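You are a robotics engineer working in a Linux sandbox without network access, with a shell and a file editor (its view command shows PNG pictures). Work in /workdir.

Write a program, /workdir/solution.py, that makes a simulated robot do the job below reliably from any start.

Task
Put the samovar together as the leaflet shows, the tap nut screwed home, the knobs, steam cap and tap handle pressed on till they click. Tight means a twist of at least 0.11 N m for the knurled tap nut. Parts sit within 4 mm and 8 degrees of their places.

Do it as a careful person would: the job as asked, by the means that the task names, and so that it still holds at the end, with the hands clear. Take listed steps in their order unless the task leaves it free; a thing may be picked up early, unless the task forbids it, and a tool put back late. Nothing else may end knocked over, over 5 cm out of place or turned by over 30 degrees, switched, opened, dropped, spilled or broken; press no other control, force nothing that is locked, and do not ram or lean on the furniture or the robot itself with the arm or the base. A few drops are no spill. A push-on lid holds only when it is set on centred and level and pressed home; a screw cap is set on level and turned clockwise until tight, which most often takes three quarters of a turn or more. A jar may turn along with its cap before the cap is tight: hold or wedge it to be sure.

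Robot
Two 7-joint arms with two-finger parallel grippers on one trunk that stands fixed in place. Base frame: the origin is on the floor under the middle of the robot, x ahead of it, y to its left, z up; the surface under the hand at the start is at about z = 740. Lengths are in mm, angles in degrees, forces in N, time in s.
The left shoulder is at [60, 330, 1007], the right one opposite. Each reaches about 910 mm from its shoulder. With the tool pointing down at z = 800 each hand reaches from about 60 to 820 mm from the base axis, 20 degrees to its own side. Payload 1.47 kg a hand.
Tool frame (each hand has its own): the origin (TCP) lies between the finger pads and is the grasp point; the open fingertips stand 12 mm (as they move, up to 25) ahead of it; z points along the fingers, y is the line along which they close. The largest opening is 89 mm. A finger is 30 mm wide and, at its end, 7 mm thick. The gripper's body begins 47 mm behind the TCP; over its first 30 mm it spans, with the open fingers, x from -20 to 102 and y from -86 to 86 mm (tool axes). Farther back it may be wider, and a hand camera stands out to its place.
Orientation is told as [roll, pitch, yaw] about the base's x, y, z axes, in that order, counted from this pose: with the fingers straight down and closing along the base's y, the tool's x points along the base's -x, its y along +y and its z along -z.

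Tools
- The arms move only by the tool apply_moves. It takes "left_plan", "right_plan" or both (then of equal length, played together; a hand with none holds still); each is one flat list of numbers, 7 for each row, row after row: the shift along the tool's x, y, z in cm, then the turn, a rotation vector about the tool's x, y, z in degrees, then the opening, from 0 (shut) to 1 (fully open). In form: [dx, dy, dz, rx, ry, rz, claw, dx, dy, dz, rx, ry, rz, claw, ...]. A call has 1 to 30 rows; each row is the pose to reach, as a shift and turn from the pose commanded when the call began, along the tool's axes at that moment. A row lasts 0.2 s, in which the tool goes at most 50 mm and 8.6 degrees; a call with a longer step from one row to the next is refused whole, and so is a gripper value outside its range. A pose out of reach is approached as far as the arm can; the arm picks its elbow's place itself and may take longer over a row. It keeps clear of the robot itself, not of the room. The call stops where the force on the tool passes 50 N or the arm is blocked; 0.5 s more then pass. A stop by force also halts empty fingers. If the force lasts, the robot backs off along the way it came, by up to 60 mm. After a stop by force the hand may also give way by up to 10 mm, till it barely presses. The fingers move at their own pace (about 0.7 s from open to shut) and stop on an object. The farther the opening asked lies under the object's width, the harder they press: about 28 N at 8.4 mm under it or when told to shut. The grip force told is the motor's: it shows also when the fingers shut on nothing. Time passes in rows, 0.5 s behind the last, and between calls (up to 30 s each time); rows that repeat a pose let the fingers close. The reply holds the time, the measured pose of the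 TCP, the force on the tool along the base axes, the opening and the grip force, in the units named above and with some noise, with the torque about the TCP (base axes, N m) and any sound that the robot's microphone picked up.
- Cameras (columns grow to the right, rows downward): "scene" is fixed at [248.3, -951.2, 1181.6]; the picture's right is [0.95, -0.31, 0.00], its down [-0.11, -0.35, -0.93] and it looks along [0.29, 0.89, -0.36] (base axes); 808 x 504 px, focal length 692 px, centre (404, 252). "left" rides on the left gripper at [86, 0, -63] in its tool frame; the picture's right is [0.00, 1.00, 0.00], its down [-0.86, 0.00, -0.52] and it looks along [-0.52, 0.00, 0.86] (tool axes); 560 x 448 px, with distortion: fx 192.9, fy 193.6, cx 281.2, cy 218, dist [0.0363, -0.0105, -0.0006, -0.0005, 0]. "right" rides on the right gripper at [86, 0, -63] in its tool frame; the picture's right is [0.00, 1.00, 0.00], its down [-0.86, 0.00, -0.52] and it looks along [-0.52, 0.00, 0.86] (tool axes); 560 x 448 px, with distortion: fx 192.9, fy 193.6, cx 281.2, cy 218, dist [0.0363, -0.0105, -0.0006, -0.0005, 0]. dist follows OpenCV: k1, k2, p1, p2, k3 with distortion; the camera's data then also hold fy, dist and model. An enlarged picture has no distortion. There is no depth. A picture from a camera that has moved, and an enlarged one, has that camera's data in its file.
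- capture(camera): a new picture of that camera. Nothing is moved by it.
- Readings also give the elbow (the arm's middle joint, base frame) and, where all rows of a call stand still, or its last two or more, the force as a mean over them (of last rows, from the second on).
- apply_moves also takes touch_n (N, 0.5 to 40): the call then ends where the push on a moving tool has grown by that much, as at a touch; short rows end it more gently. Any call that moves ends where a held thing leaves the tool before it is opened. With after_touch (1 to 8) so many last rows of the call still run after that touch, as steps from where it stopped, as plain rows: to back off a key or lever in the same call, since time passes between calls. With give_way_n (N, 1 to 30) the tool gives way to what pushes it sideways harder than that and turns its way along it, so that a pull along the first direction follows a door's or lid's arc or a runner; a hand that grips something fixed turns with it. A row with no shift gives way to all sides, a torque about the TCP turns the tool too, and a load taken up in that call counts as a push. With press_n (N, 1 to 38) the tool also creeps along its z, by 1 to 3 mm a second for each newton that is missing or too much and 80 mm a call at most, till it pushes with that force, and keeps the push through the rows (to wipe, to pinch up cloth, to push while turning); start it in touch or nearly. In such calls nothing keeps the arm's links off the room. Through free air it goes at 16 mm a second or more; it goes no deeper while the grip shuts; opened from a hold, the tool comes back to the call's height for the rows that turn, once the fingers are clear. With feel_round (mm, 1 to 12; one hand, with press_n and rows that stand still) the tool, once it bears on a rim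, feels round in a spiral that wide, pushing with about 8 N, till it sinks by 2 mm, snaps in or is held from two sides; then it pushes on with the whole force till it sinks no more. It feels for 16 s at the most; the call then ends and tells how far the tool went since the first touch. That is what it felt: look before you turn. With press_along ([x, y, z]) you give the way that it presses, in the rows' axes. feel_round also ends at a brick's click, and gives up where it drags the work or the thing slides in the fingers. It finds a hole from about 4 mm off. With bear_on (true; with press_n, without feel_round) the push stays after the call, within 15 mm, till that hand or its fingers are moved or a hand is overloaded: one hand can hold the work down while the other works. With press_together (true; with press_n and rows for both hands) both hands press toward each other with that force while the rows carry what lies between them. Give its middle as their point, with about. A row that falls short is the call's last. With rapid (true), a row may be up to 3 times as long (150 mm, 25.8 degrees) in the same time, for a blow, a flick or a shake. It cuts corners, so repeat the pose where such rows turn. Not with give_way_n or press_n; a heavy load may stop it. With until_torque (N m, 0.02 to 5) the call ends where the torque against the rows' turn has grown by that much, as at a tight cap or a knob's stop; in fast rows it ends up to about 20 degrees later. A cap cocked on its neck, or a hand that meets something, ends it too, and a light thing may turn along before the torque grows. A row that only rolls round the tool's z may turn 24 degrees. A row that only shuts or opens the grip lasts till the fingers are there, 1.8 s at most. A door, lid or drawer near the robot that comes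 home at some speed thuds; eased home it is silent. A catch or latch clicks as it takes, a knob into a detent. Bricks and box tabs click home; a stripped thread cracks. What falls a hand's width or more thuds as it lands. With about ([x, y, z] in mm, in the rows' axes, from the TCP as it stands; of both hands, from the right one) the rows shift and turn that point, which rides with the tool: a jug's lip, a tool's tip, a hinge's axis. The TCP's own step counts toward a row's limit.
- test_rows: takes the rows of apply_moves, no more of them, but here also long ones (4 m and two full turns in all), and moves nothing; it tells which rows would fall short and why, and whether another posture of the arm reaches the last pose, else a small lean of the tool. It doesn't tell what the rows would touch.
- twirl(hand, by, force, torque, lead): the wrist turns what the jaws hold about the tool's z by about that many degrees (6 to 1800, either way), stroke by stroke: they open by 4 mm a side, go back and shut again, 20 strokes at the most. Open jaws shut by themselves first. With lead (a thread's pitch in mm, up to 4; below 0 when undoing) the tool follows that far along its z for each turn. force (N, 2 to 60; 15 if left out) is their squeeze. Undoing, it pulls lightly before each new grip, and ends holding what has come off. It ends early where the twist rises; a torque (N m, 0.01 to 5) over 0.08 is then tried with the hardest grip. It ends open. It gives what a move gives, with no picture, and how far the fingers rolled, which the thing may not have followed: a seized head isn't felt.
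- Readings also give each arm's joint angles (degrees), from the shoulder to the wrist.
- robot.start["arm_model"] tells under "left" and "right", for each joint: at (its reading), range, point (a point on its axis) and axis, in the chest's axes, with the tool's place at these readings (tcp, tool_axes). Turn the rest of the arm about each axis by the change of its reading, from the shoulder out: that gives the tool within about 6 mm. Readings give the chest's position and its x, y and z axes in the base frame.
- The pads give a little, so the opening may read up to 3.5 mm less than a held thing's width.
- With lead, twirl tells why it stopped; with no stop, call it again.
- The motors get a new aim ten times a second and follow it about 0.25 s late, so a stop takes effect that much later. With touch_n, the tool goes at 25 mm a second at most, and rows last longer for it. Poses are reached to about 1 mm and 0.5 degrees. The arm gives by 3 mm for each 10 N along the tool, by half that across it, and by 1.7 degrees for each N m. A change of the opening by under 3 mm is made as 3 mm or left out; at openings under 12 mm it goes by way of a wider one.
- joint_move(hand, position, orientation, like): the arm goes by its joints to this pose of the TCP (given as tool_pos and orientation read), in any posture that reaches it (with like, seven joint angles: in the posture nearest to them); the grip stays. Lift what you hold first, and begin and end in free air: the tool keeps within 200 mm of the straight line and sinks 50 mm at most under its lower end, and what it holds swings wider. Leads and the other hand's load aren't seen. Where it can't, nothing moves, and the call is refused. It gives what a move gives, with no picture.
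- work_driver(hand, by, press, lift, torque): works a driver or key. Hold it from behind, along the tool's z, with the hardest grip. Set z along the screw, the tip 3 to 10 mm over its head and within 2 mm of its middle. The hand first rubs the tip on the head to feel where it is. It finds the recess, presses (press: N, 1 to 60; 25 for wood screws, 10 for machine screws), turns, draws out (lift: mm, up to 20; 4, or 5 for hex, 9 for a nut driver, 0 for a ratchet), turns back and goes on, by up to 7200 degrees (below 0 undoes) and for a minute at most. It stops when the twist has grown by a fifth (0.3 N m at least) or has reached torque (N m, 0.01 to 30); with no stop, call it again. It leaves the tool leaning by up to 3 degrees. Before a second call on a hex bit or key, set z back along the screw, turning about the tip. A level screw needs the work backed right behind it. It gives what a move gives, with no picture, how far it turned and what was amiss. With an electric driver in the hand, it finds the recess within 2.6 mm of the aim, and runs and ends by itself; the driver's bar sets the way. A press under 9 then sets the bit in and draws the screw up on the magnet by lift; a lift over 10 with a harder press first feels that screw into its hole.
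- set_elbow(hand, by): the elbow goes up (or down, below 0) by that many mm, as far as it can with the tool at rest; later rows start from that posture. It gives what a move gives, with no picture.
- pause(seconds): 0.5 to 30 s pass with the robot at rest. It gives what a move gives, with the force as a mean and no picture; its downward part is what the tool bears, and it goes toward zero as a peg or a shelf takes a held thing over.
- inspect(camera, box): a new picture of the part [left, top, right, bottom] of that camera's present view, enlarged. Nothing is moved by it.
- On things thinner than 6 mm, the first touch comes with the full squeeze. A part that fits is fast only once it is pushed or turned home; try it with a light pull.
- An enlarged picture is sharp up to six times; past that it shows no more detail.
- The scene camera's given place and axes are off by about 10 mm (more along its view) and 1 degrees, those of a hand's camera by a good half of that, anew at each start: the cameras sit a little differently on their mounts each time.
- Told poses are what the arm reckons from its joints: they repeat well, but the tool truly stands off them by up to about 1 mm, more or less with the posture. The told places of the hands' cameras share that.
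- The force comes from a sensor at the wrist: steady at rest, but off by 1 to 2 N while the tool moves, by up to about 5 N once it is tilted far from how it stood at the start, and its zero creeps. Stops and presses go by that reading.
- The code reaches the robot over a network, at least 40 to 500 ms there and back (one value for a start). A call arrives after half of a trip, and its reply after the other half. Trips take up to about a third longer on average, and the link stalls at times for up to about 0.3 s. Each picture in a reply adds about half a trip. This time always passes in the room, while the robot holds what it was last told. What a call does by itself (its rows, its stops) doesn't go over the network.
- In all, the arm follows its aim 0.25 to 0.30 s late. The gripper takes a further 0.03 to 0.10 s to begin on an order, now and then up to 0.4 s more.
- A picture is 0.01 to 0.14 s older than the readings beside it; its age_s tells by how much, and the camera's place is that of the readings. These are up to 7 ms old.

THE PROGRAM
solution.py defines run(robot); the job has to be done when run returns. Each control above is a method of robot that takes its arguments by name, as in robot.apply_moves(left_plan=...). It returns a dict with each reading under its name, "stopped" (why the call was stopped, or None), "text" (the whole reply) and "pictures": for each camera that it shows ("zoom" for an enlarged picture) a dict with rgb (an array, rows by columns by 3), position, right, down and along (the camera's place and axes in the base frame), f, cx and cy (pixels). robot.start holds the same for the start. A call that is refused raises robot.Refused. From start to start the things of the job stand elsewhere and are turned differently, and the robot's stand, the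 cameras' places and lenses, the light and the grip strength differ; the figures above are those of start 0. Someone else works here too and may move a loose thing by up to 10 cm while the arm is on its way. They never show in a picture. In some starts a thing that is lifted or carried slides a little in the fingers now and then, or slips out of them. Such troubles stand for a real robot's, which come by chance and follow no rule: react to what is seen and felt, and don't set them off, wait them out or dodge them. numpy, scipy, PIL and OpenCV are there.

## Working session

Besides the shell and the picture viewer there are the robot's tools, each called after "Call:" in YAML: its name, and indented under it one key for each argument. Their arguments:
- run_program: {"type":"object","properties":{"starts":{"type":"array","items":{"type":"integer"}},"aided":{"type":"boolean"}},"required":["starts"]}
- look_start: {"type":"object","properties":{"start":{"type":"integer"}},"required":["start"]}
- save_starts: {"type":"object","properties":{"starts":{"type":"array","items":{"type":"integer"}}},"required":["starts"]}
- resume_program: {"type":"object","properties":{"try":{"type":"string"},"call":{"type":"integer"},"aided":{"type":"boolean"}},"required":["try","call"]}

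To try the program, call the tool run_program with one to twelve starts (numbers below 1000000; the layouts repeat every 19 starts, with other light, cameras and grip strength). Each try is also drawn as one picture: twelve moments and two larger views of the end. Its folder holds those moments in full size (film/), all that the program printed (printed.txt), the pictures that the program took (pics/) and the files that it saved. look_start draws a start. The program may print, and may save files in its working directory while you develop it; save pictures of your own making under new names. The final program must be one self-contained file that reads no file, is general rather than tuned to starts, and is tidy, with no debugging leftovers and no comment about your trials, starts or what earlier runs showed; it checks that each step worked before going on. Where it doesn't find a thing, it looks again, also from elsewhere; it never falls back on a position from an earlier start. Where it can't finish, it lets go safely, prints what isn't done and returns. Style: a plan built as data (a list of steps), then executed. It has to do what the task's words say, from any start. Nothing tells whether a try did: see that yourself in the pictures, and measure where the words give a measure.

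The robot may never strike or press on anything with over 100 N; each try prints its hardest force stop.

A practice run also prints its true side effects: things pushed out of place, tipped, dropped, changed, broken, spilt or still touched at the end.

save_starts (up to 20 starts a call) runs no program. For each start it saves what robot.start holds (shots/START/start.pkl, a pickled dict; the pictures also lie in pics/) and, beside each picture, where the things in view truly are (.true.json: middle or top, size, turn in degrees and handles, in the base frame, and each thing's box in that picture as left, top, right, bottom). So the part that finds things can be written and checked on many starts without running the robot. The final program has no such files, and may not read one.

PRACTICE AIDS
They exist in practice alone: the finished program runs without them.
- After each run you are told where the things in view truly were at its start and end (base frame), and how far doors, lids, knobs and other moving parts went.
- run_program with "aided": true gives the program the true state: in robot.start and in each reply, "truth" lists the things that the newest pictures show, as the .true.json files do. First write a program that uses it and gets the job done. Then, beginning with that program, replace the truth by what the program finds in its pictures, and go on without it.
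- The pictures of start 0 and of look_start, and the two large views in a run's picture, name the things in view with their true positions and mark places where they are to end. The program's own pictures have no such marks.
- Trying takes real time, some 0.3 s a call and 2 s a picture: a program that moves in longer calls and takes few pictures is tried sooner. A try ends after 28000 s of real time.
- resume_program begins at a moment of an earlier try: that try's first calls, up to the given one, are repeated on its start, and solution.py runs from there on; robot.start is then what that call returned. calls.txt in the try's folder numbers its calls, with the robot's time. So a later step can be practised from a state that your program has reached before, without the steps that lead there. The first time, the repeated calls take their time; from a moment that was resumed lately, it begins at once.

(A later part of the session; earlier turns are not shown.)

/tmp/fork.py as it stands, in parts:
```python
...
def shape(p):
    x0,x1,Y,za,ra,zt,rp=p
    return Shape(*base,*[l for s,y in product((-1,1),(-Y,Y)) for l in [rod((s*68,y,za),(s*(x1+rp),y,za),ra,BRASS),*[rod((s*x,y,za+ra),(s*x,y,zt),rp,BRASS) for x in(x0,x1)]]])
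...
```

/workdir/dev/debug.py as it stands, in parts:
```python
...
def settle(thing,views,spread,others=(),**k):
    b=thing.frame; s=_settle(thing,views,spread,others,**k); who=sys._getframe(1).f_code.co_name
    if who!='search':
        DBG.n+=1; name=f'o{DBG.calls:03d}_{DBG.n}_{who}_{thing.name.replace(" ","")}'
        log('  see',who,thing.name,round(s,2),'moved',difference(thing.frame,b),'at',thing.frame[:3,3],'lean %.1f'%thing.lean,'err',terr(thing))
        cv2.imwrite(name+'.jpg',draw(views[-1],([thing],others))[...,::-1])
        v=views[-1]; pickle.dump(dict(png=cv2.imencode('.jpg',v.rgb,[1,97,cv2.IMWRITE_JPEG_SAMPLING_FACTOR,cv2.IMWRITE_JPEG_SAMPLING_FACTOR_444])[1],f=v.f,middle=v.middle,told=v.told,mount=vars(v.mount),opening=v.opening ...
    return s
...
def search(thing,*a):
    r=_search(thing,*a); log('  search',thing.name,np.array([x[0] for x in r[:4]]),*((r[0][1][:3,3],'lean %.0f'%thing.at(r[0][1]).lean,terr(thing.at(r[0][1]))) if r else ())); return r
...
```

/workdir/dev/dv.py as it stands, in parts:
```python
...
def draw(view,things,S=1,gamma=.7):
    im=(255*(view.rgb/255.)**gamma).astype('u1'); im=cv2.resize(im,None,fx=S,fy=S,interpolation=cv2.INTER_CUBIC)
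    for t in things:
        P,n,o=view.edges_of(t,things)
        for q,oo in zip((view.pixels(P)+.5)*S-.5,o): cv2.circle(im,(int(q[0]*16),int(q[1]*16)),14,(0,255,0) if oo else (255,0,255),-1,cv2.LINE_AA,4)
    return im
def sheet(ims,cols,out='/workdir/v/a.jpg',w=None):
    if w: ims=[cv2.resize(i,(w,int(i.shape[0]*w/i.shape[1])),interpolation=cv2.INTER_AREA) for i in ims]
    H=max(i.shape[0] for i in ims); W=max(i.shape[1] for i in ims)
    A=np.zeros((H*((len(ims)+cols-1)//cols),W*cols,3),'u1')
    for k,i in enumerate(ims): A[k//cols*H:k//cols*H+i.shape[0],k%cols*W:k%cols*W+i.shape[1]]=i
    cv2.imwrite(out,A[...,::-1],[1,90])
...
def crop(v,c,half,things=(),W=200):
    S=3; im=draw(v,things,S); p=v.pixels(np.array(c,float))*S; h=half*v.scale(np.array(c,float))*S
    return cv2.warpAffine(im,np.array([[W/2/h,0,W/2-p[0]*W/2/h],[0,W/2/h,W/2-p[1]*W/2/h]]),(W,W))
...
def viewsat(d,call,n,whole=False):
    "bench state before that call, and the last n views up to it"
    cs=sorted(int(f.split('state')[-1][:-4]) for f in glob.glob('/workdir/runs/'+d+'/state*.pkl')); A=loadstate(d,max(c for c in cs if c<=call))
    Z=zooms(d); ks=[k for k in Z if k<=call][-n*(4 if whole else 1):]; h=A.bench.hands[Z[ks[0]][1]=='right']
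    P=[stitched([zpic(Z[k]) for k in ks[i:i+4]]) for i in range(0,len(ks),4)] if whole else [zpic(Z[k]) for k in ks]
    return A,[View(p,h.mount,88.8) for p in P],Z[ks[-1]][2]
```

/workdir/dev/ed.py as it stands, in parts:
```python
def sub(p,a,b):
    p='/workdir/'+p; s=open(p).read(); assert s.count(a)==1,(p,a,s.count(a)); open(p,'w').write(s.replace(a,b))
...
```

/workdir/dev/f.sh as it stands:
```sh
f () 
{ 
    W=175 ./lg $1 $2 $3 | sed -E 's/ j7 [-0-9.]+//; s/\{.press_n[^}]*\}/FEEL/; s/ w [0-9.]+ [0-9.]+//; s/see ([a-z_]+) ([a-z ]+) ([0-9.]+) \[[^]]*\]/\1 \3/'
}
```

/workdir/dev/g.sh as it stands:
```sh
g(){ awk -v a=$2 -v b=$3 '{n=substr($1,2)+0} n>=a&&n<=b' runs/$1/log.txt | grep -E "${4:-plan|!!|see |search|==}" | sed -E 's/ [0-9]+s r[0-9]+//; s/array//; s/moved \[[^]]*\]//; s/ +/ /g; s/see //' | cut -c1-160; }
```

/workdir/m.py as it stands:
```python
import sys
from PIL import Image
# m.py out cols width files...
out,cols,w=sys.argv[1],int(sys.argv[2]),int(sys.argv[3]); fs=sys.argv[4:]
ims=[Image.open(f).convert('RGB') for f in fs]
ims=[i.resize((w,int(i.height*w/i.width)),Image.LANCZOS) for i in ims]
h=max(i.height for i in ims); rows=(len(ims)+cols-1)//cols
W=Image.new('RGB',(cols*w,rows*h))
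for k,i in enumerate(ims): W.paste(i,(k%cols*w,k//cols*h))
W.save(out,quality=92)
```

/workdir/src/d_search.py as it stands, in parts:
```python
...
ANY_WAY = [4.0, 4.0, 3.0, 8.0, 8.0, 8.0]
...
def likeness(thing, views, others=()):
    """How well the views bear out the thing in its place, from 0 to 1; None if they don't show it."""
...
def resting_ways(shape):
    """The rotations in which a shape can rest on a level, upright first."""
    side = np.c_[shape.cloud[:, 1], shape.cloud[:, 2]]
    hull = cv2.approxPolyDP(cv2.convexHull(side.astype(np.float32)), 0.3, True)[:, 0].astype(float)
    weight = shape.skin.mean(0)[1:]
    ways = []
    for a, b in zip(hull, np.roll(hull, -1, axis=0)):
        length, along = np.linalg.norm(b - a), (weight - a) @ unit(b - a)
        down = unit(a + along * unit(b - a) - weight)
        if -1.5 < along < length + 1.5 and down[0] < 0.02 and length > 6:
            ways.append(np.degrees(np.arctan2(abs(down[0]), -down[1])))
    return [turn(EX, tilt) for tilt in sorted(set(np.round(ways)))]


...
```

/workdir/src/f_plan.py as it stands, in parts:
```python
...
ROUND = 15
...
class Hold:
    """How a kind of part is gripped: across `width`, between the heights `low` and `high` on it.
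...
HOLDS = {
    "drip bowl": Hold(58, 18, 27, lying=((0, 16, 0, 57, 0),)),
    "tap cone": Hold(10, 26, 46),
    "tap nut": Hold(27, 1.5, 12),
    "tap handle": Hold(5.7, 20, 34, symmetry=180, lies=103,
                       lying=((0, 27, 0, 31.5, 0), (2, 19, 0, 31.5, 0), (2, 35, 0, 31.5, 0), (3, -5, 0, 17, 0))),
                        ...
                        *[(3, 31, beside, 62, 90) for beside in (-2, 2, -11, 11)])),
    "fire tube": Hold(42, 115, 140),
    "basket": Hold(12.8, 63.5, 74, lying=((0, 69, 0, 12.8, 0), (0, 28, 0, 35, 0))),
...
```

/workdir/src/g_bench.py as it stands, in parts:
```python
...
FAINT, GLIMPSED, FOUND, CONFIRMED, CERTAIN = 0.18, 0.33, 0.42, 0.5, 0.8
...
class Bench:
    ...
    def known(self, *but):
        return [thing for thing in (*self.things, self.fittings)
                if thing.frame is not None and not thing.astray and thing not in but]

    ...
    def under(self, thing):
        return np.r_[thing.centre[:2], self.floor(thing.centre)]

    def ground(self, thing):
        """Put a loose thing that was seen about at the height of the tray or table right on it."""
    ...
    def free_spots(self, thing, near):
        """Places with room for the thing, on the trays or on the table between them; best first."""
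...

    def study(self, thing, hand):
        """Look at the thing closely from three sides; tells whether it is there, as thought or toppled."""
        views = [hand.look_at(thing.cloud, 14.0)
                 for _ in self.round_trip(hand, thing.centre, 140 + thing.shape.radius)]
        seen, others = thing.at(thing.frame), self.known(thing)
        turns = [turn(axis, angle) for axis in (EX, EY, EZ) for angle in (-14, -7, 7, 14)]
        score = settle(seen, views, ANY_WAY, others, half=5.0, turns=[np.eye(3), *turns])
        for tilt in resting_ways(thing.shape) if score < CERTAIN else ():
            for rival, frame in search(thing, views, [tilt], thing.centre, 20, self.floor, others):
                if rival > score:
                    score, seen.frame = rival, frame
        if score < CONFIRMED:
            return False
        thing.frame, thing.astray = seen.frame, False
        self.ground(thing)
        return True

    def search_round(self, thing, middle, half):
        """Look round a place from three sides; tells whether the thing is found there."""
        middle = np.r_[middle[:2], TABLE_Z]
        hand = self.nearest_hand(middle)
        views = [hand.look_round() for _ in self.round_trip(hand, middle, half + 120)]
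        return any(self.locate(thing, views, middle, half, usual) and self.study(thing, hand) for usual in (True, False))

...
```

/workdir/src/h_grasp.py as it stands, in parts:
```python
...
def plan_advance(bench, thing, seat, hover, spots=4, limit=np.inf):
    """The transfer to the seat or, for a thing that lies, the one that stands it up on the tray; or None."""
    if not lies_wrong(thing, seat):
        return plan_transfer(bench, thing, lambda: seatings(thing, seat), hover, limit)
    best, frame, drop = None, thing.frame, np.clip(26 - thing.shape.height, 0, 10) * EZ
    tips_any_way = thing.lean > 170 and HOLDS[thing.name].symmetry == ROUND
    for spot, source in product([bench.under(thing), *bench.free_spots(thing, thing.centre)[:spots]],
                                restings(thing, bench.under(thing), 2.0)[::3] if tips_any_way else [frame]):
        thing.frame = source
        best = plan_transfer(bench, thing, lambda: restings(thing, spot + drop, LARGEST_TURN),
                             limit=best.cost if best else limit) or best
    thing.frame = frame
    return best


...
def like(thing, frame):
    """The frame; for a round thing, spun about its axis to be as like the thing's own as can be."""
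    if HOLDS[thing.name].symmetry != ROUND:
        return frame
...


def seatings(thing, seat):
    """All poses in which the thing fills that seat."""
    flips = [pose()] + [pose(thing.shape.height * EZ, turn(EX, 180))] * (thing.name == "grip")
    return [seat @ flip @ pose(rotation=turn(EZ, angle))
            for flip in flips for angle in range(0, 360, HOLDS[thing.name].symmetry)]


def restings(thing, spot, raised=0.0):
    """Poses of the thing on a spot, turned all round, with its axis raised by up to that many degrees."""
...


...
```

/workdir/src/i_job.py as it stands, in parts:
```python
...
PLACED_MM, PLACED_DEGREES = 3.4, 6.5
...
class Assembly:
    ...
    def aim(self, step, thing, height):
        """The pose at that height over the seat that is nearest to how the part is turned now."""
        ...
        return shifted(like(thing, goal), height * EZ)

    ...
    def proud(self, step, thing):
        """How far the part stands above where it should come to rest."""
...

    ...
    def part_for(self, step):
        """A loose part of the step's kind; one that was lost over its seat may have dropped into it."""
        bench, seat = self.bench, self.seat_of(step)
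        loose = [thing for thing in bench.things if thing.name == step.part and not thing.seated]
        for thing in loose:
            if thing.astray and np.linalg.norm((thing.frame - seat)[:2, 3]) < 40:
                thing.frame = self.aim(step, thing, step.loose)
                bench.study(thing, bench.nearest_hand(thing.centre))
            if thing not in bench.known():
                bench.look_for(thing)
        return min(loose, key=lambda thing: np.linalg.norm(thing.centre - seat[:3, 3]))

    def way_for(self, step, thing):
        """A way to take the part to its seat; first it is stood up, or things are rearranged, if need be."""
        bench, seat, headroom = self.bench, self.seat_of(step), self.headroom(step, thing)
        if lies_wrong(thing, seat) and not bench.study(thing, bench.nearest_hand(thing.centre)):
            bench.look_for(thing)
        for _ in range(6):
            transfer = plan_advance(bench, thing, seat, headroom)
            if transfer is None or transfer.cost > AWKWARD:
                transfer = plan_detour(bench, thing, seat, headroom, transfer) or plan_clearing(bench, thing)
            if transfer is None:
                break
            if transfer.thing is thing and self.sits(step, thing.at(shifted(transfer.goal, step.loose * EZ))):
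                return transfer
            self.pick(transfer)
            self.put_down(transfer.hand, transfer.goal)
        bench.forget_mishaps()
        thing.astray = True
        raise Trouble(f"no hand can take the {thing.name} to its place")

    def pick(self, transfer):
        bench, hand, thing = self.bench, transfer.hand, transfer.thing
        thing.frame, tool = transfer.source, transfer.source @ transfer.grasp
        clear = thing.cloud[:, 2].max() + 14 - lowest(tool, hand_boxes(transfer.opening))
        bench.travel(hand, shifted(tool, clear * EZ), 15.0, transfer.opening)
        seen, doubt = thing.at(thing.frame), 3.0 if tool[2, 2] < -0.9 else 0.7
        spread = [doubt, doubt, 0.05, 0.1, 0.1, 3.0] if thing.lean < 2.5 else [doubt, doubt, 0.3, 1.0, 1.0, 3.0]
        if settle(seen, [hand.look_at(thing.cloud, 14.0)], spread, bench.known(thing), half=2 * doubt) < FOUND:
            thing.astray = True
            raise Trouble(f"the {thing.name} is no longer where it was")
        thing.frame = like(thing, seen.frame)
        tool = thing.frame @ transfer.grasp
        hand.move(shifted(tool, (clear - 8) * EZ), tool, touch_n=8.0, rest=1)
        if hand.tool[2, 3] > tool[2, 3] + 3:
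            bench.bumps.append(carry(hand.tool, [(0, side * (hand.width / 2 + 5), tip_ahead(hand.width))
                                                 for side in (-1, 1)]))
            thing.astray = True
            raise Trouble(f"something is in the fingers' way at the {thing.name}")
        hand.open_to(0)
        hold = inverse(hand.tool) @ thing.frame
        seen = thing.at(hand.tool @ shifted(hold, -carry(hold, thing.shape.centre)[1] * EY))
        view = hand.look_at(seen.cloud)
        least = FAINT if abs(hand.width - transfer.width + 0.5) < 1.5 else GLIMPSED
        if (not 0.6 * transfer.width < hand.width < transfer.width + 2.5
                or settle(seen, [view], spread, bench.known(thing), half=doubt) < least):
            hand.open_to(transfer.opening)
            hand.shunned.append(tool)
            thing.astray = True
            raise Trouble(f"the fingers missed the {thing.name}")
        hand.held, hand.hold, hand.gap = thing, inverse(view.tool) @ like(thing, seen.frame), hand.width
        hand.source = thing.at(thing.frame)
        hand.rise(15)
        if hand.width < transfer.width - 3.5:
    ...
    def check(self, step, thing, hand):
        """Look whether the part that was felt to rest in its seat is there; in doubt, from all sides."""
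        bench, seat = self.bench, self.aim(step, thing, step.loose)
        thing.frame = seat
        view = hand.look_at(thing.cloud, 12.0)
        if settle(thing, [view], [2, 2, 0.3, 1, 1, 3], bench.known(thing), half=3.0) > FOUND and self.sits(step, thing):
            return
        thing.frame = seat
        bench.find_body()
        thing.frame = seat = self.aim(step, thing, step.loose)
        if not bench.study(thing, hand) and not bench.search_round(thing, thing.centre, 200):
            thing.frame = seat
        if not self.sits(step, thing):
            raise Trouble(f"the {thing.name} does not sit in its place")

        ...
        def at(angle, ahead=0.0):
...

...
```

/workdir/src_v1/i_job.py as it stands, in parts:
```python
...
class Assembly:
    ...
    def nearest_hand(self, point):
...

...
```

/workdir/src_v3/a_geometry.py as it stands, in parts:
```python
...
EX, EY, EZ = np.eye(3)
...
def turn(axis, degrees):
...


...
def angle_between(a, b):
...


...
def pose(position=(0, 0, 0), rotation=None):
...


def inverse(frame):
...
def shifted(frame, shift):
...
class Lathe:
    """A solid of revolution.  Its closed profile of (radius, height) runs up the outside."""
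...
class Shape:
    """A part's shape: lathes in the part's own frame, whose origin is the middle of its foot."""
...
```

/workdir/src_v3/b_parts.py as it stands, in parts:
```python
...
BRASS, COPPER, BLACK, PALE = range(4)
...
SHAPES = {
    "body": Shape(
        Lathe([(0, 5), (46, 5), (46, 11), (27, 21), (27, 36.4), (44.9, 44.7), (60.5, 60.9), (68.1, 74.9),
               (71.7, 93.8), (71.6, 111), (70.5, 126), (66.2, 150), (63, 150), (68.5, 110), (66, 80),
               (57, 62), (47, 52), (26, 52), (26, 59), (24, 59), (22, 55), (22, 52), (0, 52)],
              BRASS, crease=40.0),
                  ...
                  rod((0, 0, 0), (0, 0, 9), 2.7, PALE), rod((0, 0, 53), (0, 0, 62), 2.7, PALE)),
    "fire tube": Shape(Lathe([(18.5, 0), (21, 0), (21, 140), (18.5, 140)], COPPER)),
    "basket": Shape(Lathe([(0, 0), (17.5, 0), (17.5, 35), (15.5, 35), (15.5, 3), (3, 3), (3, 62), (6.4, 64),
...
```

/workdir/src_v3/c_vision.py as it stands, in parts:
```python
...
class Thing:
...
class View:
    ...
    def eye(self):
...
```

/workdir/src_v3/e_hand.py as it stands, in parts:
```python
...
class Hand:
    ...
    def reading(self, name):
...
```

View /workdir/v/a.jpg

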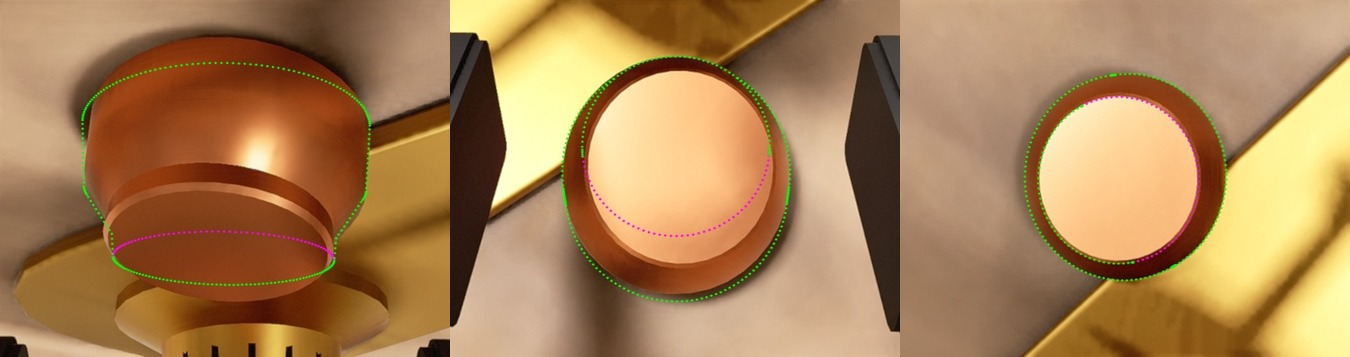

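```bash
cd /workdir && python3 - <<'E'
exec(open('dev/ed.py').read())
sub('src/g_bench.py','''        seen, others = thing.at(thing.frame), self.known(thing)
        turns = [turn(axis, angle) for axis in (EX, EY, EZ) for angle in (-14, -7, 7, 14)]
        score = settle(seen, views, ANY_WAY, others, half=5.0, turns=[np.eye(3), *turns])
        for tilt in resting_ways(thing.shape) if score < CERTAIN else ():
            for rival, frame in search(thing, views, [tilt], thing.centre, 20, self.floor, others):
                if rival > score:
                    score, seen.frame = rival, frame
        if score < CONFIRMED:
            return False
        thing.frame, thing.astray = seen.frame, False
''','''        score, frame = 0.0, None
        for rival in self.readings(thing, views):
            score, frame = max((score, frame), rival, key=lambda reading: reading[0])
            if score > CERTAIN:
                break
        if score < CONFIRMED:
            return False
        thing.frame, thing.astray = frame, False
''')
sub('src/g_bench.py','''    def study(self, thing, hand):''','''    def readings(self, thing, views):
        """Likenesses and poses of the thing in close views: as it is thought to be, propped up, or toppled."""
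        others = self.known(thing)
        turns = [np.eye(3)] + [turn(axis, angle) for axis in (EX, EY, EZ) for angle in (-14, -7, 7, 14)]
        for lift in (0, 4, 8, 13):
            seen = thing.at(shifted(thing.frame, lift * EZ))
            for _ in range(2):
                yield settle(seen, views, ANY_WAY, others, half=5.0, turns=turns), seen.frame
        for tilt in resting_ways(thing.shape):
            yield from search(thing, views, [tilt], thing.centre, 20, self.floor, others)

    def study(self, thing, hand):''')
sub('src/g_bench.py','tells whether it is there, as thought or toppled."""','tells whether it is there."""')
sub('src/h_grasp.py','''    tips_any_way = thing.lean > 170 and HOLDS[thing.name].symmetry == ROUND
    for spot, source in product([bench.under(thing), *bench.free_spots(thing, thing.centre)[:spots]],
                                restings(thing, bench.under(thing), 2.0)[::3] if tips_any_way else [frame]):
''','''    tips_any_way = thing.lean > 165 and HOLDS[thing.name].symmetry == ROUND
    sources = restings(thing, bench.under(thing), thing.lean - 178)[::3] if tips_any_way else [frame]
    for spot, source in product([bench.under(thing), *bench.free_spots(thing, thing.centre)[:spots]], sources):
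''')
sub('src/i_job.py','''        thing.frame, tool = transfer.source, transfer.source @ transfer.grasp
''','''        thing.frame, tool = like(thing.at(transfer.source), thing.frame), transfer.source @ transfer.grasp
''')
sub('src/i_job.py','''        thing.frame = like(thing, seen.frame)
        tool = thing.frame @ transfer.grasp
''','''        tool = like(thing, seen.frame) @ inverse(thing.frame) @ tool
        thing.frame = like(thing, seen.frame)
''')
E
source dev/g.sh; grep -n "== state" runs/019_start79/log.txt | cut -c1-50 | tail -4; grep "!!" runs/019_start79/log.txt | cut -c1-120 | head -12
```

```text
416:[416 1030s r2058] == state basket
546:[568 1408s r2742] == state lid
568:[587 1452s r2814] == state steam cap
709:[824 2398s r5190] == state end
[86 230s r600] !! trouble in place the tap cone slipped (test)
[428 1060s r2095] !! trouble in place the basket slipped (test)
[469 1159s r2295] !! trouble in place the basket slipped out of the fingers
[600 1486s r2862] !! trouble in place the steam cap slipped (test)
[673 1671s r3240] !! trouble in place the steam cap does not sit in its place
[691 1730s r3412] !! trouble in place the fingers have a poor hold on the steam cap
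[694 1736s r3429] !! trouble in put_by the steam cap slipped out of the fingers
```

```bash
cd /workdir && source dev/f.sh; f 019_start79 622 696 | grep -vE "search steam|inspect" | cut -c1-150 | head -70
```

```text
[623] r 16 [559.8,-180.2,939.1] [-0.1,10.0,83.8] F [-1.0,-0.4,0.9] 
[628] r 5 [575.8,-188.2,833.6] [0.1,9.9,80.2] F [-0.9,-0.6,0.8] 
[629] r 3 t8.0 [575.3,-188.0,822.6] [0.1,9.9,80.2] F [-0.9,-0.3,1.0] 
[631] r 1 [575.2,-188.5,828.2] [0.0,9.9,80.2] F [-0.6,-0.4,0.6] 
[632] r 16 [518.0,-247.0,827.7] [0.3,10.3,-169.4] F [-1.0,-0.5,0.9] 
[633] r 3 t8.0 [517.2,-246.1,821.7] [-0.1,10.0,-169.5] F [-0.8,-0.7,0.7] 
[635] r 1 [517.7,-245.6,828.7] [-0.1,10.0,-169.5] F [-0.8,-0.6,0.8] 
[636] r 16 [592.2,-281.2,829.3] [-0.3,10.1,-59.9] F [-0.9,-0.5,0.8] Tz -0.05 
[637] study 0.57 at [569.05 -237.57 745.25] lean 7.0 err 
[637] plan steam cap right cost 2.4 tilt -7>-0 open 37 to [511.37 26.99 897.]
[638] r 1 [591.9,-281.2,833.6] [-0.3,10.1,-60.0] F [-0.9,-0.7,0.7] Tz -0.06 
[639] r 6 [565.6,-237.4,832.0] [3.4,-6.3,-34.5] F [-0.7,-0.6,0.8] 
[640] r 3 t8.0 [565.6,-236.8,800.6] [3.0,-6.2,-34.5] F [-0.9,-0.6,0.7] 
[641] pick 0.48 at [569.33 -237.39 745.25] lean 7.1 err 
[642] r 3 t8.0 [566.1,-237.0,771.9] [3.5,-6.3,-34.5] F [-0.8,-0.7,0.9] 
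[643] r 1 [566.2,-237.1,772.3] [3.5,-6.3,-34.5] F [-0.6,-0.6,1.7] 
[644] pick 0.34 at [571.8 -240.32 745.22] lean 7.1 err 
[645] r 2 [566.4,-236.9,786.6] [3.5,-6.3,-34.5] F [-0.7,-0.4,0.5] 
[646] r 4 [566.0,-236.7,929.2] [3.4,-6.3,-34.6] F [-1.0,-0.6,0.4] 
[647] r 13 [507.7,29.5,965.8] [0.1,-0.2,-20.1] F [-0.8,-0.6,0.7] Tz -0.03 
[648] r 3 t8.0 [509.0,30.0,945.6] [0.2,0.2,-20.1] F [-0.7,-0.4,0.6] 
[649] follow_slide 0.4 at [511.75 27.47 917.76] lean 0.7 err 
[649] see_base 0.65 at [562.6 22.93 884.] lean 0.0 err (([0.6 ,0.93,0.]),0,-95.0)
[650] r 11 t3.0 [510.2,29.6,933.5] [0.1,-0.2,-20.1] F [-0.7,-0.4,1.2] TOUCH9
[651] r 6 t8.0 [510.3,29.9,933.2] [0.3,0.0,-20.2] F [-0.9,-0.3,0.9] TOUCH5
[652] follow_slide 0.53 at [512.3 28.09 896.03] lean 3.6 err 
[652] ! slid steam cap [0.16 0.01 9.51 -0. 3.65 0.01]
[653] r 11 t5.0 [509.0,30.9,933.3] [0.1,-3.7,-20.2] F [-1.2,-1.1,3.7] 
[653] set steam cap proud -1.37
[654] r 1 [509.0,31.0,932.0] [0.2,-3.7,-20.2] F [-0.7,-0.4,0.9] heard: thud
[655] r 3 [508.1,30.9,961.5] [0.2,-3.7,-20.2] F [-0.8,-0.6,0.8] 
[656] check 0.37 at [509.67 29.04 898.] lean 0.1 err 
[657] r 1 [508.8,30.4,995.2] [0.2,-3.8,-20.3] F [-0.4,-1.0,0.9] 
[658] r 7 [530.1,-24.5,1091.1] [-0.2,10.3,-35.0] F [-0.7,-0.3,0.8] Tz -0.05 
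[663] r 16 [546.2,9.6,1091.3] [0.2,10.3,-145.1] F [-0.6,-0.3,0.7] Tz -0.03 
[667] search body [0.51 0.1 0.1 0.08] [562.93 22.55 739.5] lean 0 (([0.07,-1.12,-0.52]),0,-95.0)
[667] find_body 0.79 at [561.89 22.73 884.] lean 0.0 err (([-0.11,-0.27,0.]),0,-95.0)
[668] r 16 [496.0,74.3,976.2] [0.4,10.2,108.4] F [-0.4,-0.5,0.6] 
[670] r 16 [473.6,-3.1,975.7] [-0.2,10.1,-141.7] F [-0.5,-0.4,0.7] 
[672] r 16 [553.9,1.6,983.6] [0.0,9.9,-31.6] F [-0.5,-0.3,0.5] Tz -0.04 
[673] study 0.59 at [511.68 27.49 893.39] lean 1.4 err 
[673] !! trouble in place the steam cap does not sit in its place
[674] r 5 t6.0 [553.9,1.0,1003.7] [0.0,9.8,-31.6] F [-0.5,-0.3,0.5] Tz -0.04 
[675] r 6 [530.5,-24.1,1091.3] [0.1,10.0,-35.1] F [-0.4,-0.4,0.5] Tz -0.04 
[680] r 16 [545.7,10.2,1091.2] [-0.1,9.8,-144.8] F [-0.6,-0.6,0.7] 
[684] search body [0.55 0.11 0.1 0.08] [562.3 23.83 739.85] lean 0 (([-0.42,0.17,-0.07]),0,-95.0)
[684] find_body 0.74 at [561.91 22.8 884.] lean 0.0 err (([-0.09,-0.2 ,0.]),0,-95.0)
[684] plan steam cap right cost 8.0 tilt 10>10 open 31 to [512.13 27.57 897.]
[685] r 7 [511.5,27.7,968.0] [0.0,10.3,175.5] F [-0.7,-0.4,0.8] 
[686] r 3 t8.0 [510.5,27.3,948.0] [-0.3,9.9,175.5] F [-0.7,-0.5,0.7] 
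[687] pick 0.68 at [514.47 26.91 893.39] lean 0.0 err 
[688] r 3 t8.0 [513.3,27.6,925.3] [0.4,10.0,176.1] F [-0.8,-0.4,0.7] 
[689] r 1 [513.3,27.6,925.5] [0.4,10.0,176.1] F [-1.1,-0.7,0.8] 
[690] pick 0.85 at [513.09 26.73 893.38] lean 0.0 err 
[691] r 2 [513.5,26.8,939.5] [0.3,10.0,176.1] F [0.2,-0.4,-2.2] 
[691] !! trouble in place the fingers have a poor hold on the steam cap
[692] r 5 t6.0 [513.6,26.9,960.1] [0.2,9.9,176.2] F [-0.4,-0.2,-2.1] 
[693] r 1 [512.9,27.4,962.5] [0.4,9.8,176.2] F [0.0,-0.3,-3.1] 
[694] r 8 [485.5,110.1,912.6] [0.2,9.9,-162.5] F [-0.3,-0.5,1.0] stopped in row 5 (right hand): the held thing left the tool; the commanded pose is no
[694] !! trouble in put_by the steam cap slipped out of the fingers
[695] r 5 t6.0 [485.4,110.3,932.5] [0.1,9.9,-162.6] F [-0.4,-0.6,0.5] 
[696] r 1 [485.5,110.2,969.4] [0.1,9.9,-162.6] F [-0.6,-0.5,0.7] 
```

```bash
cd /workdir && python3 m.py v/a.jpg 4 340 $(ls runs/019_start79/o637*jpg | head -1) $(ls runs/019_start79/o641*jpg) $(ls runs/019_start79/o673*study*jpg | head -1) $(ls runs/019_start79/o687*jpg)
```

```text
(no output)
```

View /workdir/v/a.jpg

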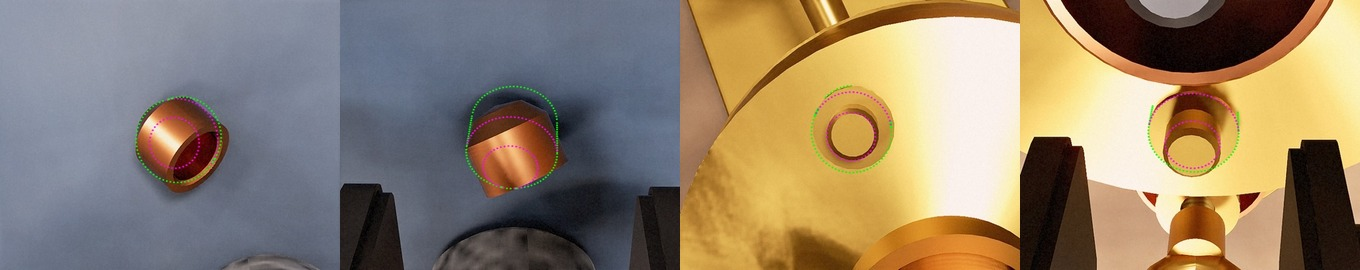

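```bash
cd /workdir; export OMP_NUM_THREADS=1; source dev/g.sh; g 019_start79 600 637 | grep steam; python3 - <<'E'
exec(open('dev/dv.py').read())
A,V,T=viewsat('019_start79',637,3); b=A.bench
t=[t for t in b.things if t.name=='steam cap'][0]; t.frame=pose([569.05,-237.57,745.25]); others=b.known(t)
for tl in (90,110,130,140,150,180):
    r=search(t,V,[turn(EX,tl)],t.centre,20,b.floor,others); s=t.at(r[0][1]); sc=settle(s,V,ANY_WAY,others,half=2.0); print(tl,round(r[0][0],2),round(sc,2),s.centre,round(s.lean))
    if tl==130: keep=s
sheet([crop(v,t.centre,16,[],300) for v in V]+[crop(v,t.centre,16,[keep],300) for v in V],3)
for n in HOLDS: print(n,[round(angle_between(w[:,2],EZ)) for w in resting_ways(SHAPES[n])],end='; ')
E
```

```text
[600] !! trouble in place the steam cap slipped (test)
[627] search steam cap [0.62 0.29 0.17 0.13] [ 566.78 -237.51 743.99] lean 0 
[637] study steam cap 0.57 at [ 569.05 -237.57 745.25] lean 7.0 err 
[637] search steam cap [0.52] [ 568.73 -238.35 743.73] lean 0 
[637] search steam cap [0.53 0.53] [ 568.55 -230.33 752.55] lean 90 
[637] search steam cap [0.51] [ 568.2 -238.44 758.08] lean 180 
[637] plan steam cap right cost 2.4 tilt -7>-0 open 37 to [511.37 26.99 897. ]
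90 0.54 0.54 [ 568.15 -238.42  752.9 ] 91
110 0.52 0.5 [ 569.04 -238.04  752.48] 110
130 0.62 0.63 [ 567.14 -236.41  753.65] 128
140 0.57 0.66 [ 567.21 -237.28  755.26] 137
150 0.54 0.55 [ 568.83 -237.77  752.25] 152
180 0.52 0.54 [ 568.38 -238.61  752.81] 179
drip bowl [0, 65, 180]; tap cone [0, 90, 94, 180]; tap nut [0, 90, 180]; tap handle [0, 103]; grip [90]; fire tube [0, 90, 180]; basket [0, 90, 180]; lid [0, 180]; steam cap [0, 90, 180]; knob [0, 75, 90, 180]; crown [0, 69, 180]; teapot [0, 58, 73, 97, 116, 180]; strainer [0, 79, 180]; teapot lid [0, 135, 180]; 
```

View /workdir/v/a.jpg

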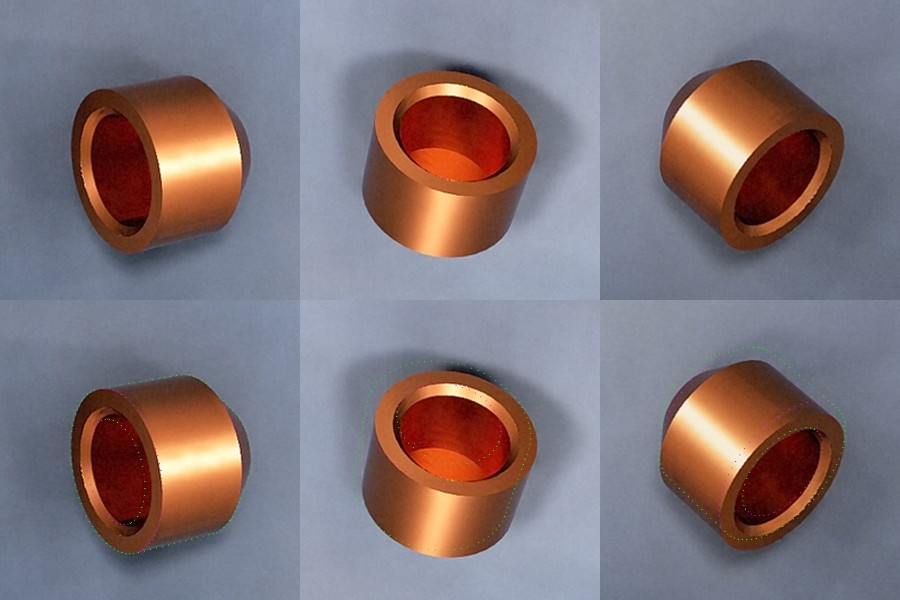

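```bash
cd /workdir && python3 - <<'E'
exec(open('dev/ed.py').read())
sub('src/d_search.py','and length > 6:','and length > min(6.0, shape.radius / 2.5):')
sub('src/i_job.py','''                thing.frame = self.aim(step, thing, step.loose)
                bench.study(thing, bench.nearest_hand(thing.centre))
''','''                self.study_seat(step, thing, bench.nearest_hand(thing.centre))
''')
sub('src/i_job.py','''    def way_for(self, step, thing):''','''    def study_seat(self, step, thing, hand):
        """Whether the part is seen in or by its seat; what seems to be sunk into the seat is the bare seat."""
        thing.frame = seat = self.aim(step, thing, step.loose)
        seen = self.bench.study(thing, hand)
        sunk = self.proud(step, thing) < -3 and np.linalg.norm((thing.frame - seat)[:2, 3]) < PLACED_MM
        thing.astray = sunk or not seen
        return not thing.astray

    def way_for(self, step, thing):''')
sub('src/i_job.py','''        thing.frame = seat = self.aim(step, thing, step.loose)
        if not bench.study(thing, hand) and not bench.search_round(thing, thing.centre, 200):
            thing.frame = seat
''','''        seat = self.aim(step, thing, step.loose)
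        if not self.study_seat(step, thing, hand) and not bench.search_round(thing, thing.centre, 200):
            thing.frame = seat
''')
sub('src/i_job.py','''        if (not 0.6 * transfer.width < hand.width < transfer.width + 2.5
''','''        if (not max(0.6 * transfer.width, transfer.width - 4.5) < hand.width < transfer.width + 2.5
''')
E
source dev/g.sh; grep -n "== state" runs/019_start83/log.txt | cut -c1-50 | sed -n 7,9p; g 019_start83 0 2000 "plan|!!|study fire" | grep -E "tube|basket" | cut -c1-130 | head -50
```

```text
358:[369 761s r1738] == state fire tube
585:[772 1554s r3289] == state basket
668:[884 1760s r3591] == state lid
[369] plan fire tube left cost 0.5 tilt 0>-0 open 62 to [527.82 -36.34 792. ]
[381] !! trouble in place the fire tube slipped (test)
[417] study fire tube 0.88 at [512.75 262.01 763.52] lean 87.5 err (([ 0.09, 0.18, -1.37]), 88, -170.0)
[423] study fire tube 0.85 at [512.65 262.1 764. ] lean 87.8 err (([-0.04, 0.24, -1.36]), 88, -170.0)
[423] !! trouble in place no hand can take the fire tube to its place
[456] study fire tube 0.86 at [512.66 262.02 763.92] lean 87.8 err (([-0. , 0.17, -1.37]), 88, -170.0)
[462] study fire tube 0.87 at [512.77 261.9 764. ] lean 87.7 err (([ 0.11, 0.05, -1.25]), 88, -170.0)
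[462] !! trouble in place no hand can take the fire tube to its place
[495] study fire tube 0.84 at [512.66 261.93 764.4 ] lean 88.3 err (([-0.02, 0.06, -1.49]), 88, -170.0)
[501] study fire tube 0.84 at [512.63 261.9 763.8 ] lean 87.6 err (([ 0.01, 0.07, -1.27]), 88, -170.0)
[501] !! trouble in place no hand can take the fire tube to its place
[534] study fire tube 0.9 at [512.84 261.81 763.79] lean 87.4 err (([ 0.17, -0.03, -1.06]), 88, -170.0)
[540] study fire tube 0.86 at [512.74 261.66 763.76] lean 87.2 err (([ 0.1 , -0.16, -0.83]), 88, -170.0)
[540] !! trouble in place no hand can take the fire tube to its place
[573] study fire tube 0.9 at [512.62 261.88 763.45] lean 87.6 err (([-0.03, 0.05, -1.57]), 88, -170.0)
[579] study fire tube 0.84 at [512.67 261.76 763.89] lean 87.0 err (([ 0.01, -0.04, -0.42]), 88, -170.0)
[579] !! trouble in place no hand can take the fire tube to its place
[612] study fire tube 0.87 at [512.72 261.73 764.05] lean 87.5 err (([ 0.09, -0.1 , -0.94]), 88, -170.0)
[618] study fire tube 0.85 at [512.84 261.85 763.88] lean 87.2 err (([ 0.18, 0.03, -0.7 ]), 88, -170.0)
[618] !! trouble in place no hand can take the fire tube to its place
[651] study fire tube 0.87 at [512.79 261.85 763.91] lean 87.4 err (([ 0.13, 0.02, -0.9 ]), 88, -170.0)
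[657] study fire tube 0.9 at [512.79 261.94 763.65] lean 87.4 err (([ 0.14, 0.11, -1.15]), 88, -170.0)
[657] !! trouble in place no hand can take the fire tube to its place
[690] study fire tube 0.91 at [512.89 261.91 763.71] lean 87.5 err (([ 0.27, 0.08, -1.26]), 88, -170.0)
[696] study fire tube 0.84 at [512.75 261.88 763.73] lean 87.0 err (([ 0.15, 0.08, -0.64]), 88, -170.0)
[696] !! trouble in place no hand can take the fire tube to its place
[729] study fire tube 0.88 at [537.38 124.4 769.19] lean 92.6 err (([ 0.03, 0.24, -1.95]), 88, -170.0)
[735] study fire tube 0.87 at [537.52 124.13 770.66] lean 92.8 err (([ 0.13, -0.06, -0.77]), 88, -170.0)
[735] plan fire tube left cost 5.2 tilt -35>58 open 62 to [525.13 192.94 744. ]
[756] study fire tube 0.9 at [524.9 194.33 743.54] lean 0.0 err (([-0.13, 0.34, -0.46]), 180, 145.0)
[756] plan fire tube left cost 0.0 tilt -0>0 open 62 to [526.47 -35.37 792. ]
[772] plan basket right cost 5.0 tilt 0>-0 open 27 to [526.45 -35.21 870. ]
[784] !! trouble in place the basket slipped (test)
[817] plan basket right cost 4.5 tilt 0>0 open 27 to [525.46 -36.61 870. ]
```

```bash
cd /workdir && export OMP_NUM_THREADS=1; python3 - <<'E'
exec(open('dev/dv.py').read())
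A,V,T=viewsat('019_start83',423,3); A,W,T=viewsat('019_start83',756,3)
sheet([draw(v,[]) for v in V+W],3,w=420)
E
```

```text
(no output)
```

View /workdir/v/a.jpg

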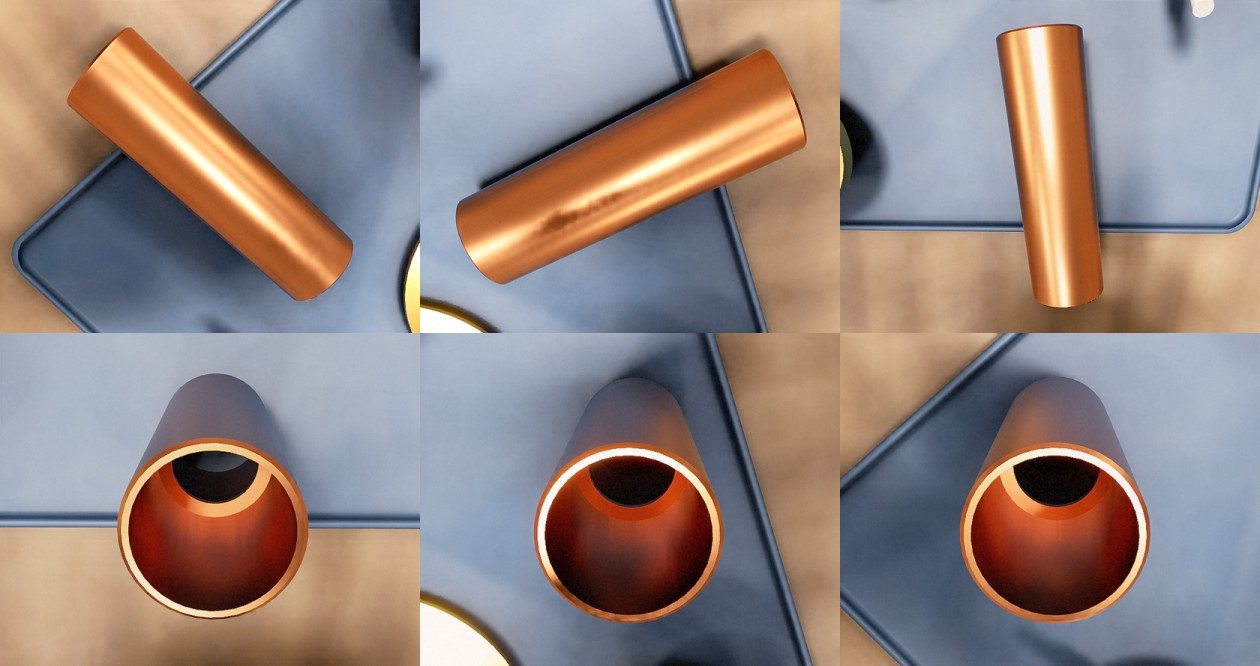

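```bash
cd /workdir && export OMP_NUM_THREADS=1; python3 - <<'E'
exec(open('dev/dv.py').read())
A,W,T=viewsat('019_start83',756,3)
t=Thing('fire tube',SHAPES['fire tube'],pose([524.9,194.33,743.54])); settle(t,W,ANY_WAY,half=2.)
for r in (13,13.5,14,14.5,15):
    print(r,[round(likeness(Thing('',Shape(Lathe([(18.5,0),(21,0),(21,140),(18.5,140),(18.5,z),(r,z),(r,z-3),(18.5,z-3)],COPPER)),t.frame),W),3) for z in (62,64,65,66,68,78)])
E
cat dev/fallen.py; source dev/g.sh;  g 019_start88 0 2000 "plan|!!|study fire" | grep -E "tube" | cut -c1-130 | head -6;  g 019_start72 0 2000 "plan|!!|study kn" | grep -vE "\[[0-4]?[0-9]?[0-9]\]" | grep -E "knob" | cut -c1-130 | head -30
```

```text
13 [0.794, 0.808, 0.814, 0.818, 0.821, 0.806]
13.5 [0.793, 0.818, 0.833, 0.844, 0.861, 0.789]
14 [0.808, 0.848, 0.868, 0.882, 0.871, 0.782]
14.5 [0.837, 0.875, 0.882, 0.877, 0.831, 0.788]
15 [0.852, 0.862, 0.856, 0.837, 0.795, 0.796]
# offline: can each fallen part be stood up?  fallen.py run_dir seed names
exec(open('/workdir/dev/dv.py').read())
rng=np.random.default_rng(int(sys.argv[2]))
def d(tool): return '%.0f'%(angle_between(tool[:3,2],-EZ)*np.sign(tool[2,0]+1e-9))
class Done(Exception): pass
for n in sys.argv[3].split(','):
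    ways=resting_ways(SHAPES[n]); leans=np.array([angle_between(r[:,2],EZ) for r in ways])
    for w,l in zip(ways[1:],leans[1:]):
        A=loadstate(sys.argv[1]); b=A.bench; t=next(t for t in b.things if t.name==n); st=next(s for s in PLAN if s.part==n); out=[]; t0=time.time()
        sp=b.free_spots(t,b.body.centre)[:6]; t.frame=pose(t.centre,w); t.frame=restings(t,sp[rng.integers(len(sp))])[rng.integers(24)]
        def pick(tr): tr.hand.held=tr.thing; out.append(f'{tr.thing.name if tr.thing is not t else ""}{tr.hand.side[0]}{tr.cost:.0f}({d(tr.source@tr.grasp)},{d(tr.goal@tr.grasp)})w{tr.width:.0f}')
        def put(hand,goal):
            u=hand.held; u.frame=goal; hand.held=None; k=np.abs(leans-u.lean).argmin()
            if u is t:
                if k==0: raise Done
                u.frame=pose(u.centre,turn(EZ,heading(goal[:3,2])+90)@ways[k])@pose(-u.shape.centre); u.frame=restings(u,b.under(u))[0]; out.append('>%.0f'%u.lean)
        A.pick,A.put_down=pick,put; b.study=lambda *a:True; A.seat_of=lambda s:b.body.frame@pose(160*EZ)
        try: A.way_for(st,t); out.append('direct')
        except Done: out.append('up')
        except Trouble as e: out.append('FAIL')
        print(n,round(l),'%.0fs'%(time.time()-t0),*out,flush=True)
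[406] plan fire tube left cost 0.6 tilt 0>0 open 62 to [580.73 -7.07 792. ]
[419] !! trouble in place the fire tube slipped (test)
[452] study fire tube 0.79 at [473. 139.48 760.08] lean 87.2 err (([-0.03, 0.91, -1.45]), 87, 175.0)
[458] study fire tube 0.85 at [473.02 139.27 759.88] lean 87.3 err (([-0.09, 0.7 , -1.76]), 87, 175.0)
[479] !! trouble in place no hand can take the fire tube to its place
[512] study fire tube 0.8 at [473.01 139.29 760.11] lean 87.0 err (([-0.09, 0.73, -1.28]), 87, 175.0)
[844] plan knob left cost 1.0 tilt -0>-0 open 40 to [462.96 51.12 897. ]
[847] !! trouble in place the knob is no longer where it was
[881] study knob 0.45 at [ 344.27 -223.92 743.72] lean 14.9 err (([-260.87, -16.61, 4.35]), 90, -33.0)
[887] study knob 0.43 at [ 348.13 -225.83 742.98] lean 10.6 err (([-259.76, -16.57, 3.79]), 90, -33.0)
[908] study knob 0.44 at [ 343.78 -223.99 744.14] lean 15.0 err (([-261.07, -16.59, 4.77]), 90, -33.0)
[914] study knob 0.38 at [ 343.49 -230.88 744.42] lean 2.4 err (([-262.72, -21.29, 5.41]), 90, -33.0)
[939] study knob 0.55 at [652.51 -70.63 735.19] lean 2.6 err (([-1.97, 1.5 , -3.82]), 77, 72.0)
[946] study knob 0.77 at [663.78 -76.56 748.07] lean 77.8 err (([0.17, 0.26, 0.4 ]), 77, 72.0)
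[946] plan knob right cost 0.2 tilt 0>0 open 40 to [ 507.67 -213.58 751.45]
[968] study knob 0.81 at [ 507.72 -213.26 756.09] lean 77.2 err (([0.09, 0.48, 1.53]), 77, 72.0)
[968] plan knob right cost 5.1 tilt -20>57 open 40 to [ 410.01 -296.71 748. ]
[990] study knob 0.92 at [ 409.41 -296.45 745.83] lean 0.9 err (([0.36, 0.38, 0.83]), 1, 51.0)
[990] plan knob right cost 0.7 tilt -0>-0 open 40 to [463.06 50.84 897. ]
[1015] plan knob left cost 3.4 tilt -0>-0 open 40 to [464.87 -51.91 897. ]
[1023] !! trouble in place the knob is no longer where it was
[1056] study knob 0.4 at [ 343.59 -231.86 743.49] lean 1.4 err (([-262.64, -21.75, 4.48]), 90, -33.0)
[1062] study knob 0.45 at [ 347.92 -228.42 743.54] lean 6.8 err (([-259.36, -18.6 , 4.46]), 90, -33.0)
[1083] study knob 0.44 at [ 349.02 -227.54 743.06] lean 13.5 err (([-259.53, -17.2 , 3.76]), 90, -33.0)
[1093] study knob 0.79 at [ 612.24 -200.45 750.54] lean 90.6 err (([0.25, 0.33, 0.43]), 90, -33.0)
[1099] study knob 0.77 at [ 611.97 -200.23 750.79] lean 90.7 err (([0.05, 0.5 , 0.66]), 90, -33.0)
[1099] plan knob right cost 3.8 tilt 60>-30 open 40 to [ 606.06 -209.52 744. ]
[1103] !! trouble in place something is in the fingers' way at the knob
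[1136] study knob 0.51 at [ 601.76 -212.3 738.97] lean 13.8 err (([-1.65, -1.91, -0.35]), 90, -33.0)
[1142] study knob 0.79 at [ 612.12 -200.19 751.4 ] lean 90.2 err (([0.21, 0.53, 1.35]), 90, -33.0)
[1142] plan knob right cost 6.5 tilt 0>0 open 30 to [ 503.97 -199.48 754.08]
[1146] !! trouble in place something is in the fingers' way at the knob
[1180] study knob 0.53 at [ 601.59 -212.39 738.76] lean 14.2 err (([-1.77, -1.87, -0.57]), 90, -33.0)
[1186] study knob 0.8 at [ 612.05 -200.31 750.74] lean 90.1 err (([0.08, 0.45, 0.72]), 90, -33.0)
[1186] !! trouble in place no hand can take the knob to its place
[1219] study knob 0.53 at [ 602.06 -212.15 737.98] lean 13.2 err (([-1.46, -1.75, -1.31]), 90, -33.0)
```

```bash
cd /workdir && export OMP_NUM_THREADS=1; python3 - <<'E'
exec(open('dev/ed.py').read())
sub('src/b_parts.py','''Shape(Lathe([(18.5, 0), (21, 0), (21, 140), (18.5, 140)], COPPER)),''','''Shape(Lathe([(18.5, 0), (21, 0), (21, 140), (18.5, 140), (18.5, 78), (14.4, 78), (14.4, 75),
                              (18.5, 75)], COPPER)),''')
sub('src/f_plan.py','''    "fire tube": Hold(42, 115, 140),''','''    "fire tube": Hold(42, 115, 140, lying=((0, 127, 0, 42, 0), (0.1, 70, 0, 42, 0), (1, 13, 0, 42, 0))),''')
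sub('src/g_bench.py','''        thing.frame, thing.astray = frame, False
        self.ground(thing)
''','''        flipped = thing.at(frame @ thing.shape.end_for_end)
        thing.frame = flipped.frame if (likeness(flipped, views, self.known(thing)) or 0) > score + 0.03 else frame
        thing.astray = False
        self.ground(thing)
''')
sub('src/h_grasp.py','[pose(thing.shape.height * EZ, turn(EX, 180))] *','[thing.shape.end_for_end] *')
E
grep -n "self.height" src/a_geometry.py
python3 dev/moved.py 019_start72 2>&1 | grep -iE "knob|tray" | head; grep '!!' runs/019_start72/log.txt | head -12 | cut -c1-110; python3 m.py v/a.jpg 3 420 $(ls runs/019_start72/o110[0-3]*pick*jpg) $(ls runs/019_start72/o114[3-6]*pick*jpg) $(ls runs/019_start72/o1142*study*jpg | head -1)
```

```text
210:        self.height = corners[:, 2].max()
211:        self.centre = EZ * self.height / 2
72 bowl 68-69 [24  0  1]; strainer 140-143 [-156  374   -3]; handle 291-294 [-14  94   1]; basket 413-414 [ 3 -2  3]; lid 413-414 [ 0 -2  3]; basket 414-415 [0 1 3]; lid 414-415 [-1  1  4]; lid 413-416 [48 66  1]; knob 416-416 [ -46 -136    0]
[86 195s r510] !! trouble in place the tap cone slipped (test)
[446 998s r2108] !! trouble in place the basket is no longer where it was
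[494 1118s r2345] !! trouble in place something is in the fingers' way at the basket
[589 1332s r2731] !! trouble in place the basket slipped (test)
[661 1483s r2997] !! trouble in place the steam cap is no longer where it was
[754 1686s r3408] !! trouble in place the steam cap slipped (test)
[847 1879s r3705] !! trouble in place the knob is no longer where it was
[1023 2250s r4279] !! trouble in place the knob is no longer where it was
[1103 2452s r4590] !! trouble in place something is in the fingers' way at the knob
[1146 2575s r4809] !! trouble in place something is in the fingers' way at the knob
[1186 2661s r5074] !! trouble in place no hand can take the knob to its place
[1229 2789s r5251] !! trouble in place something is in the fingers' way at the knob
```

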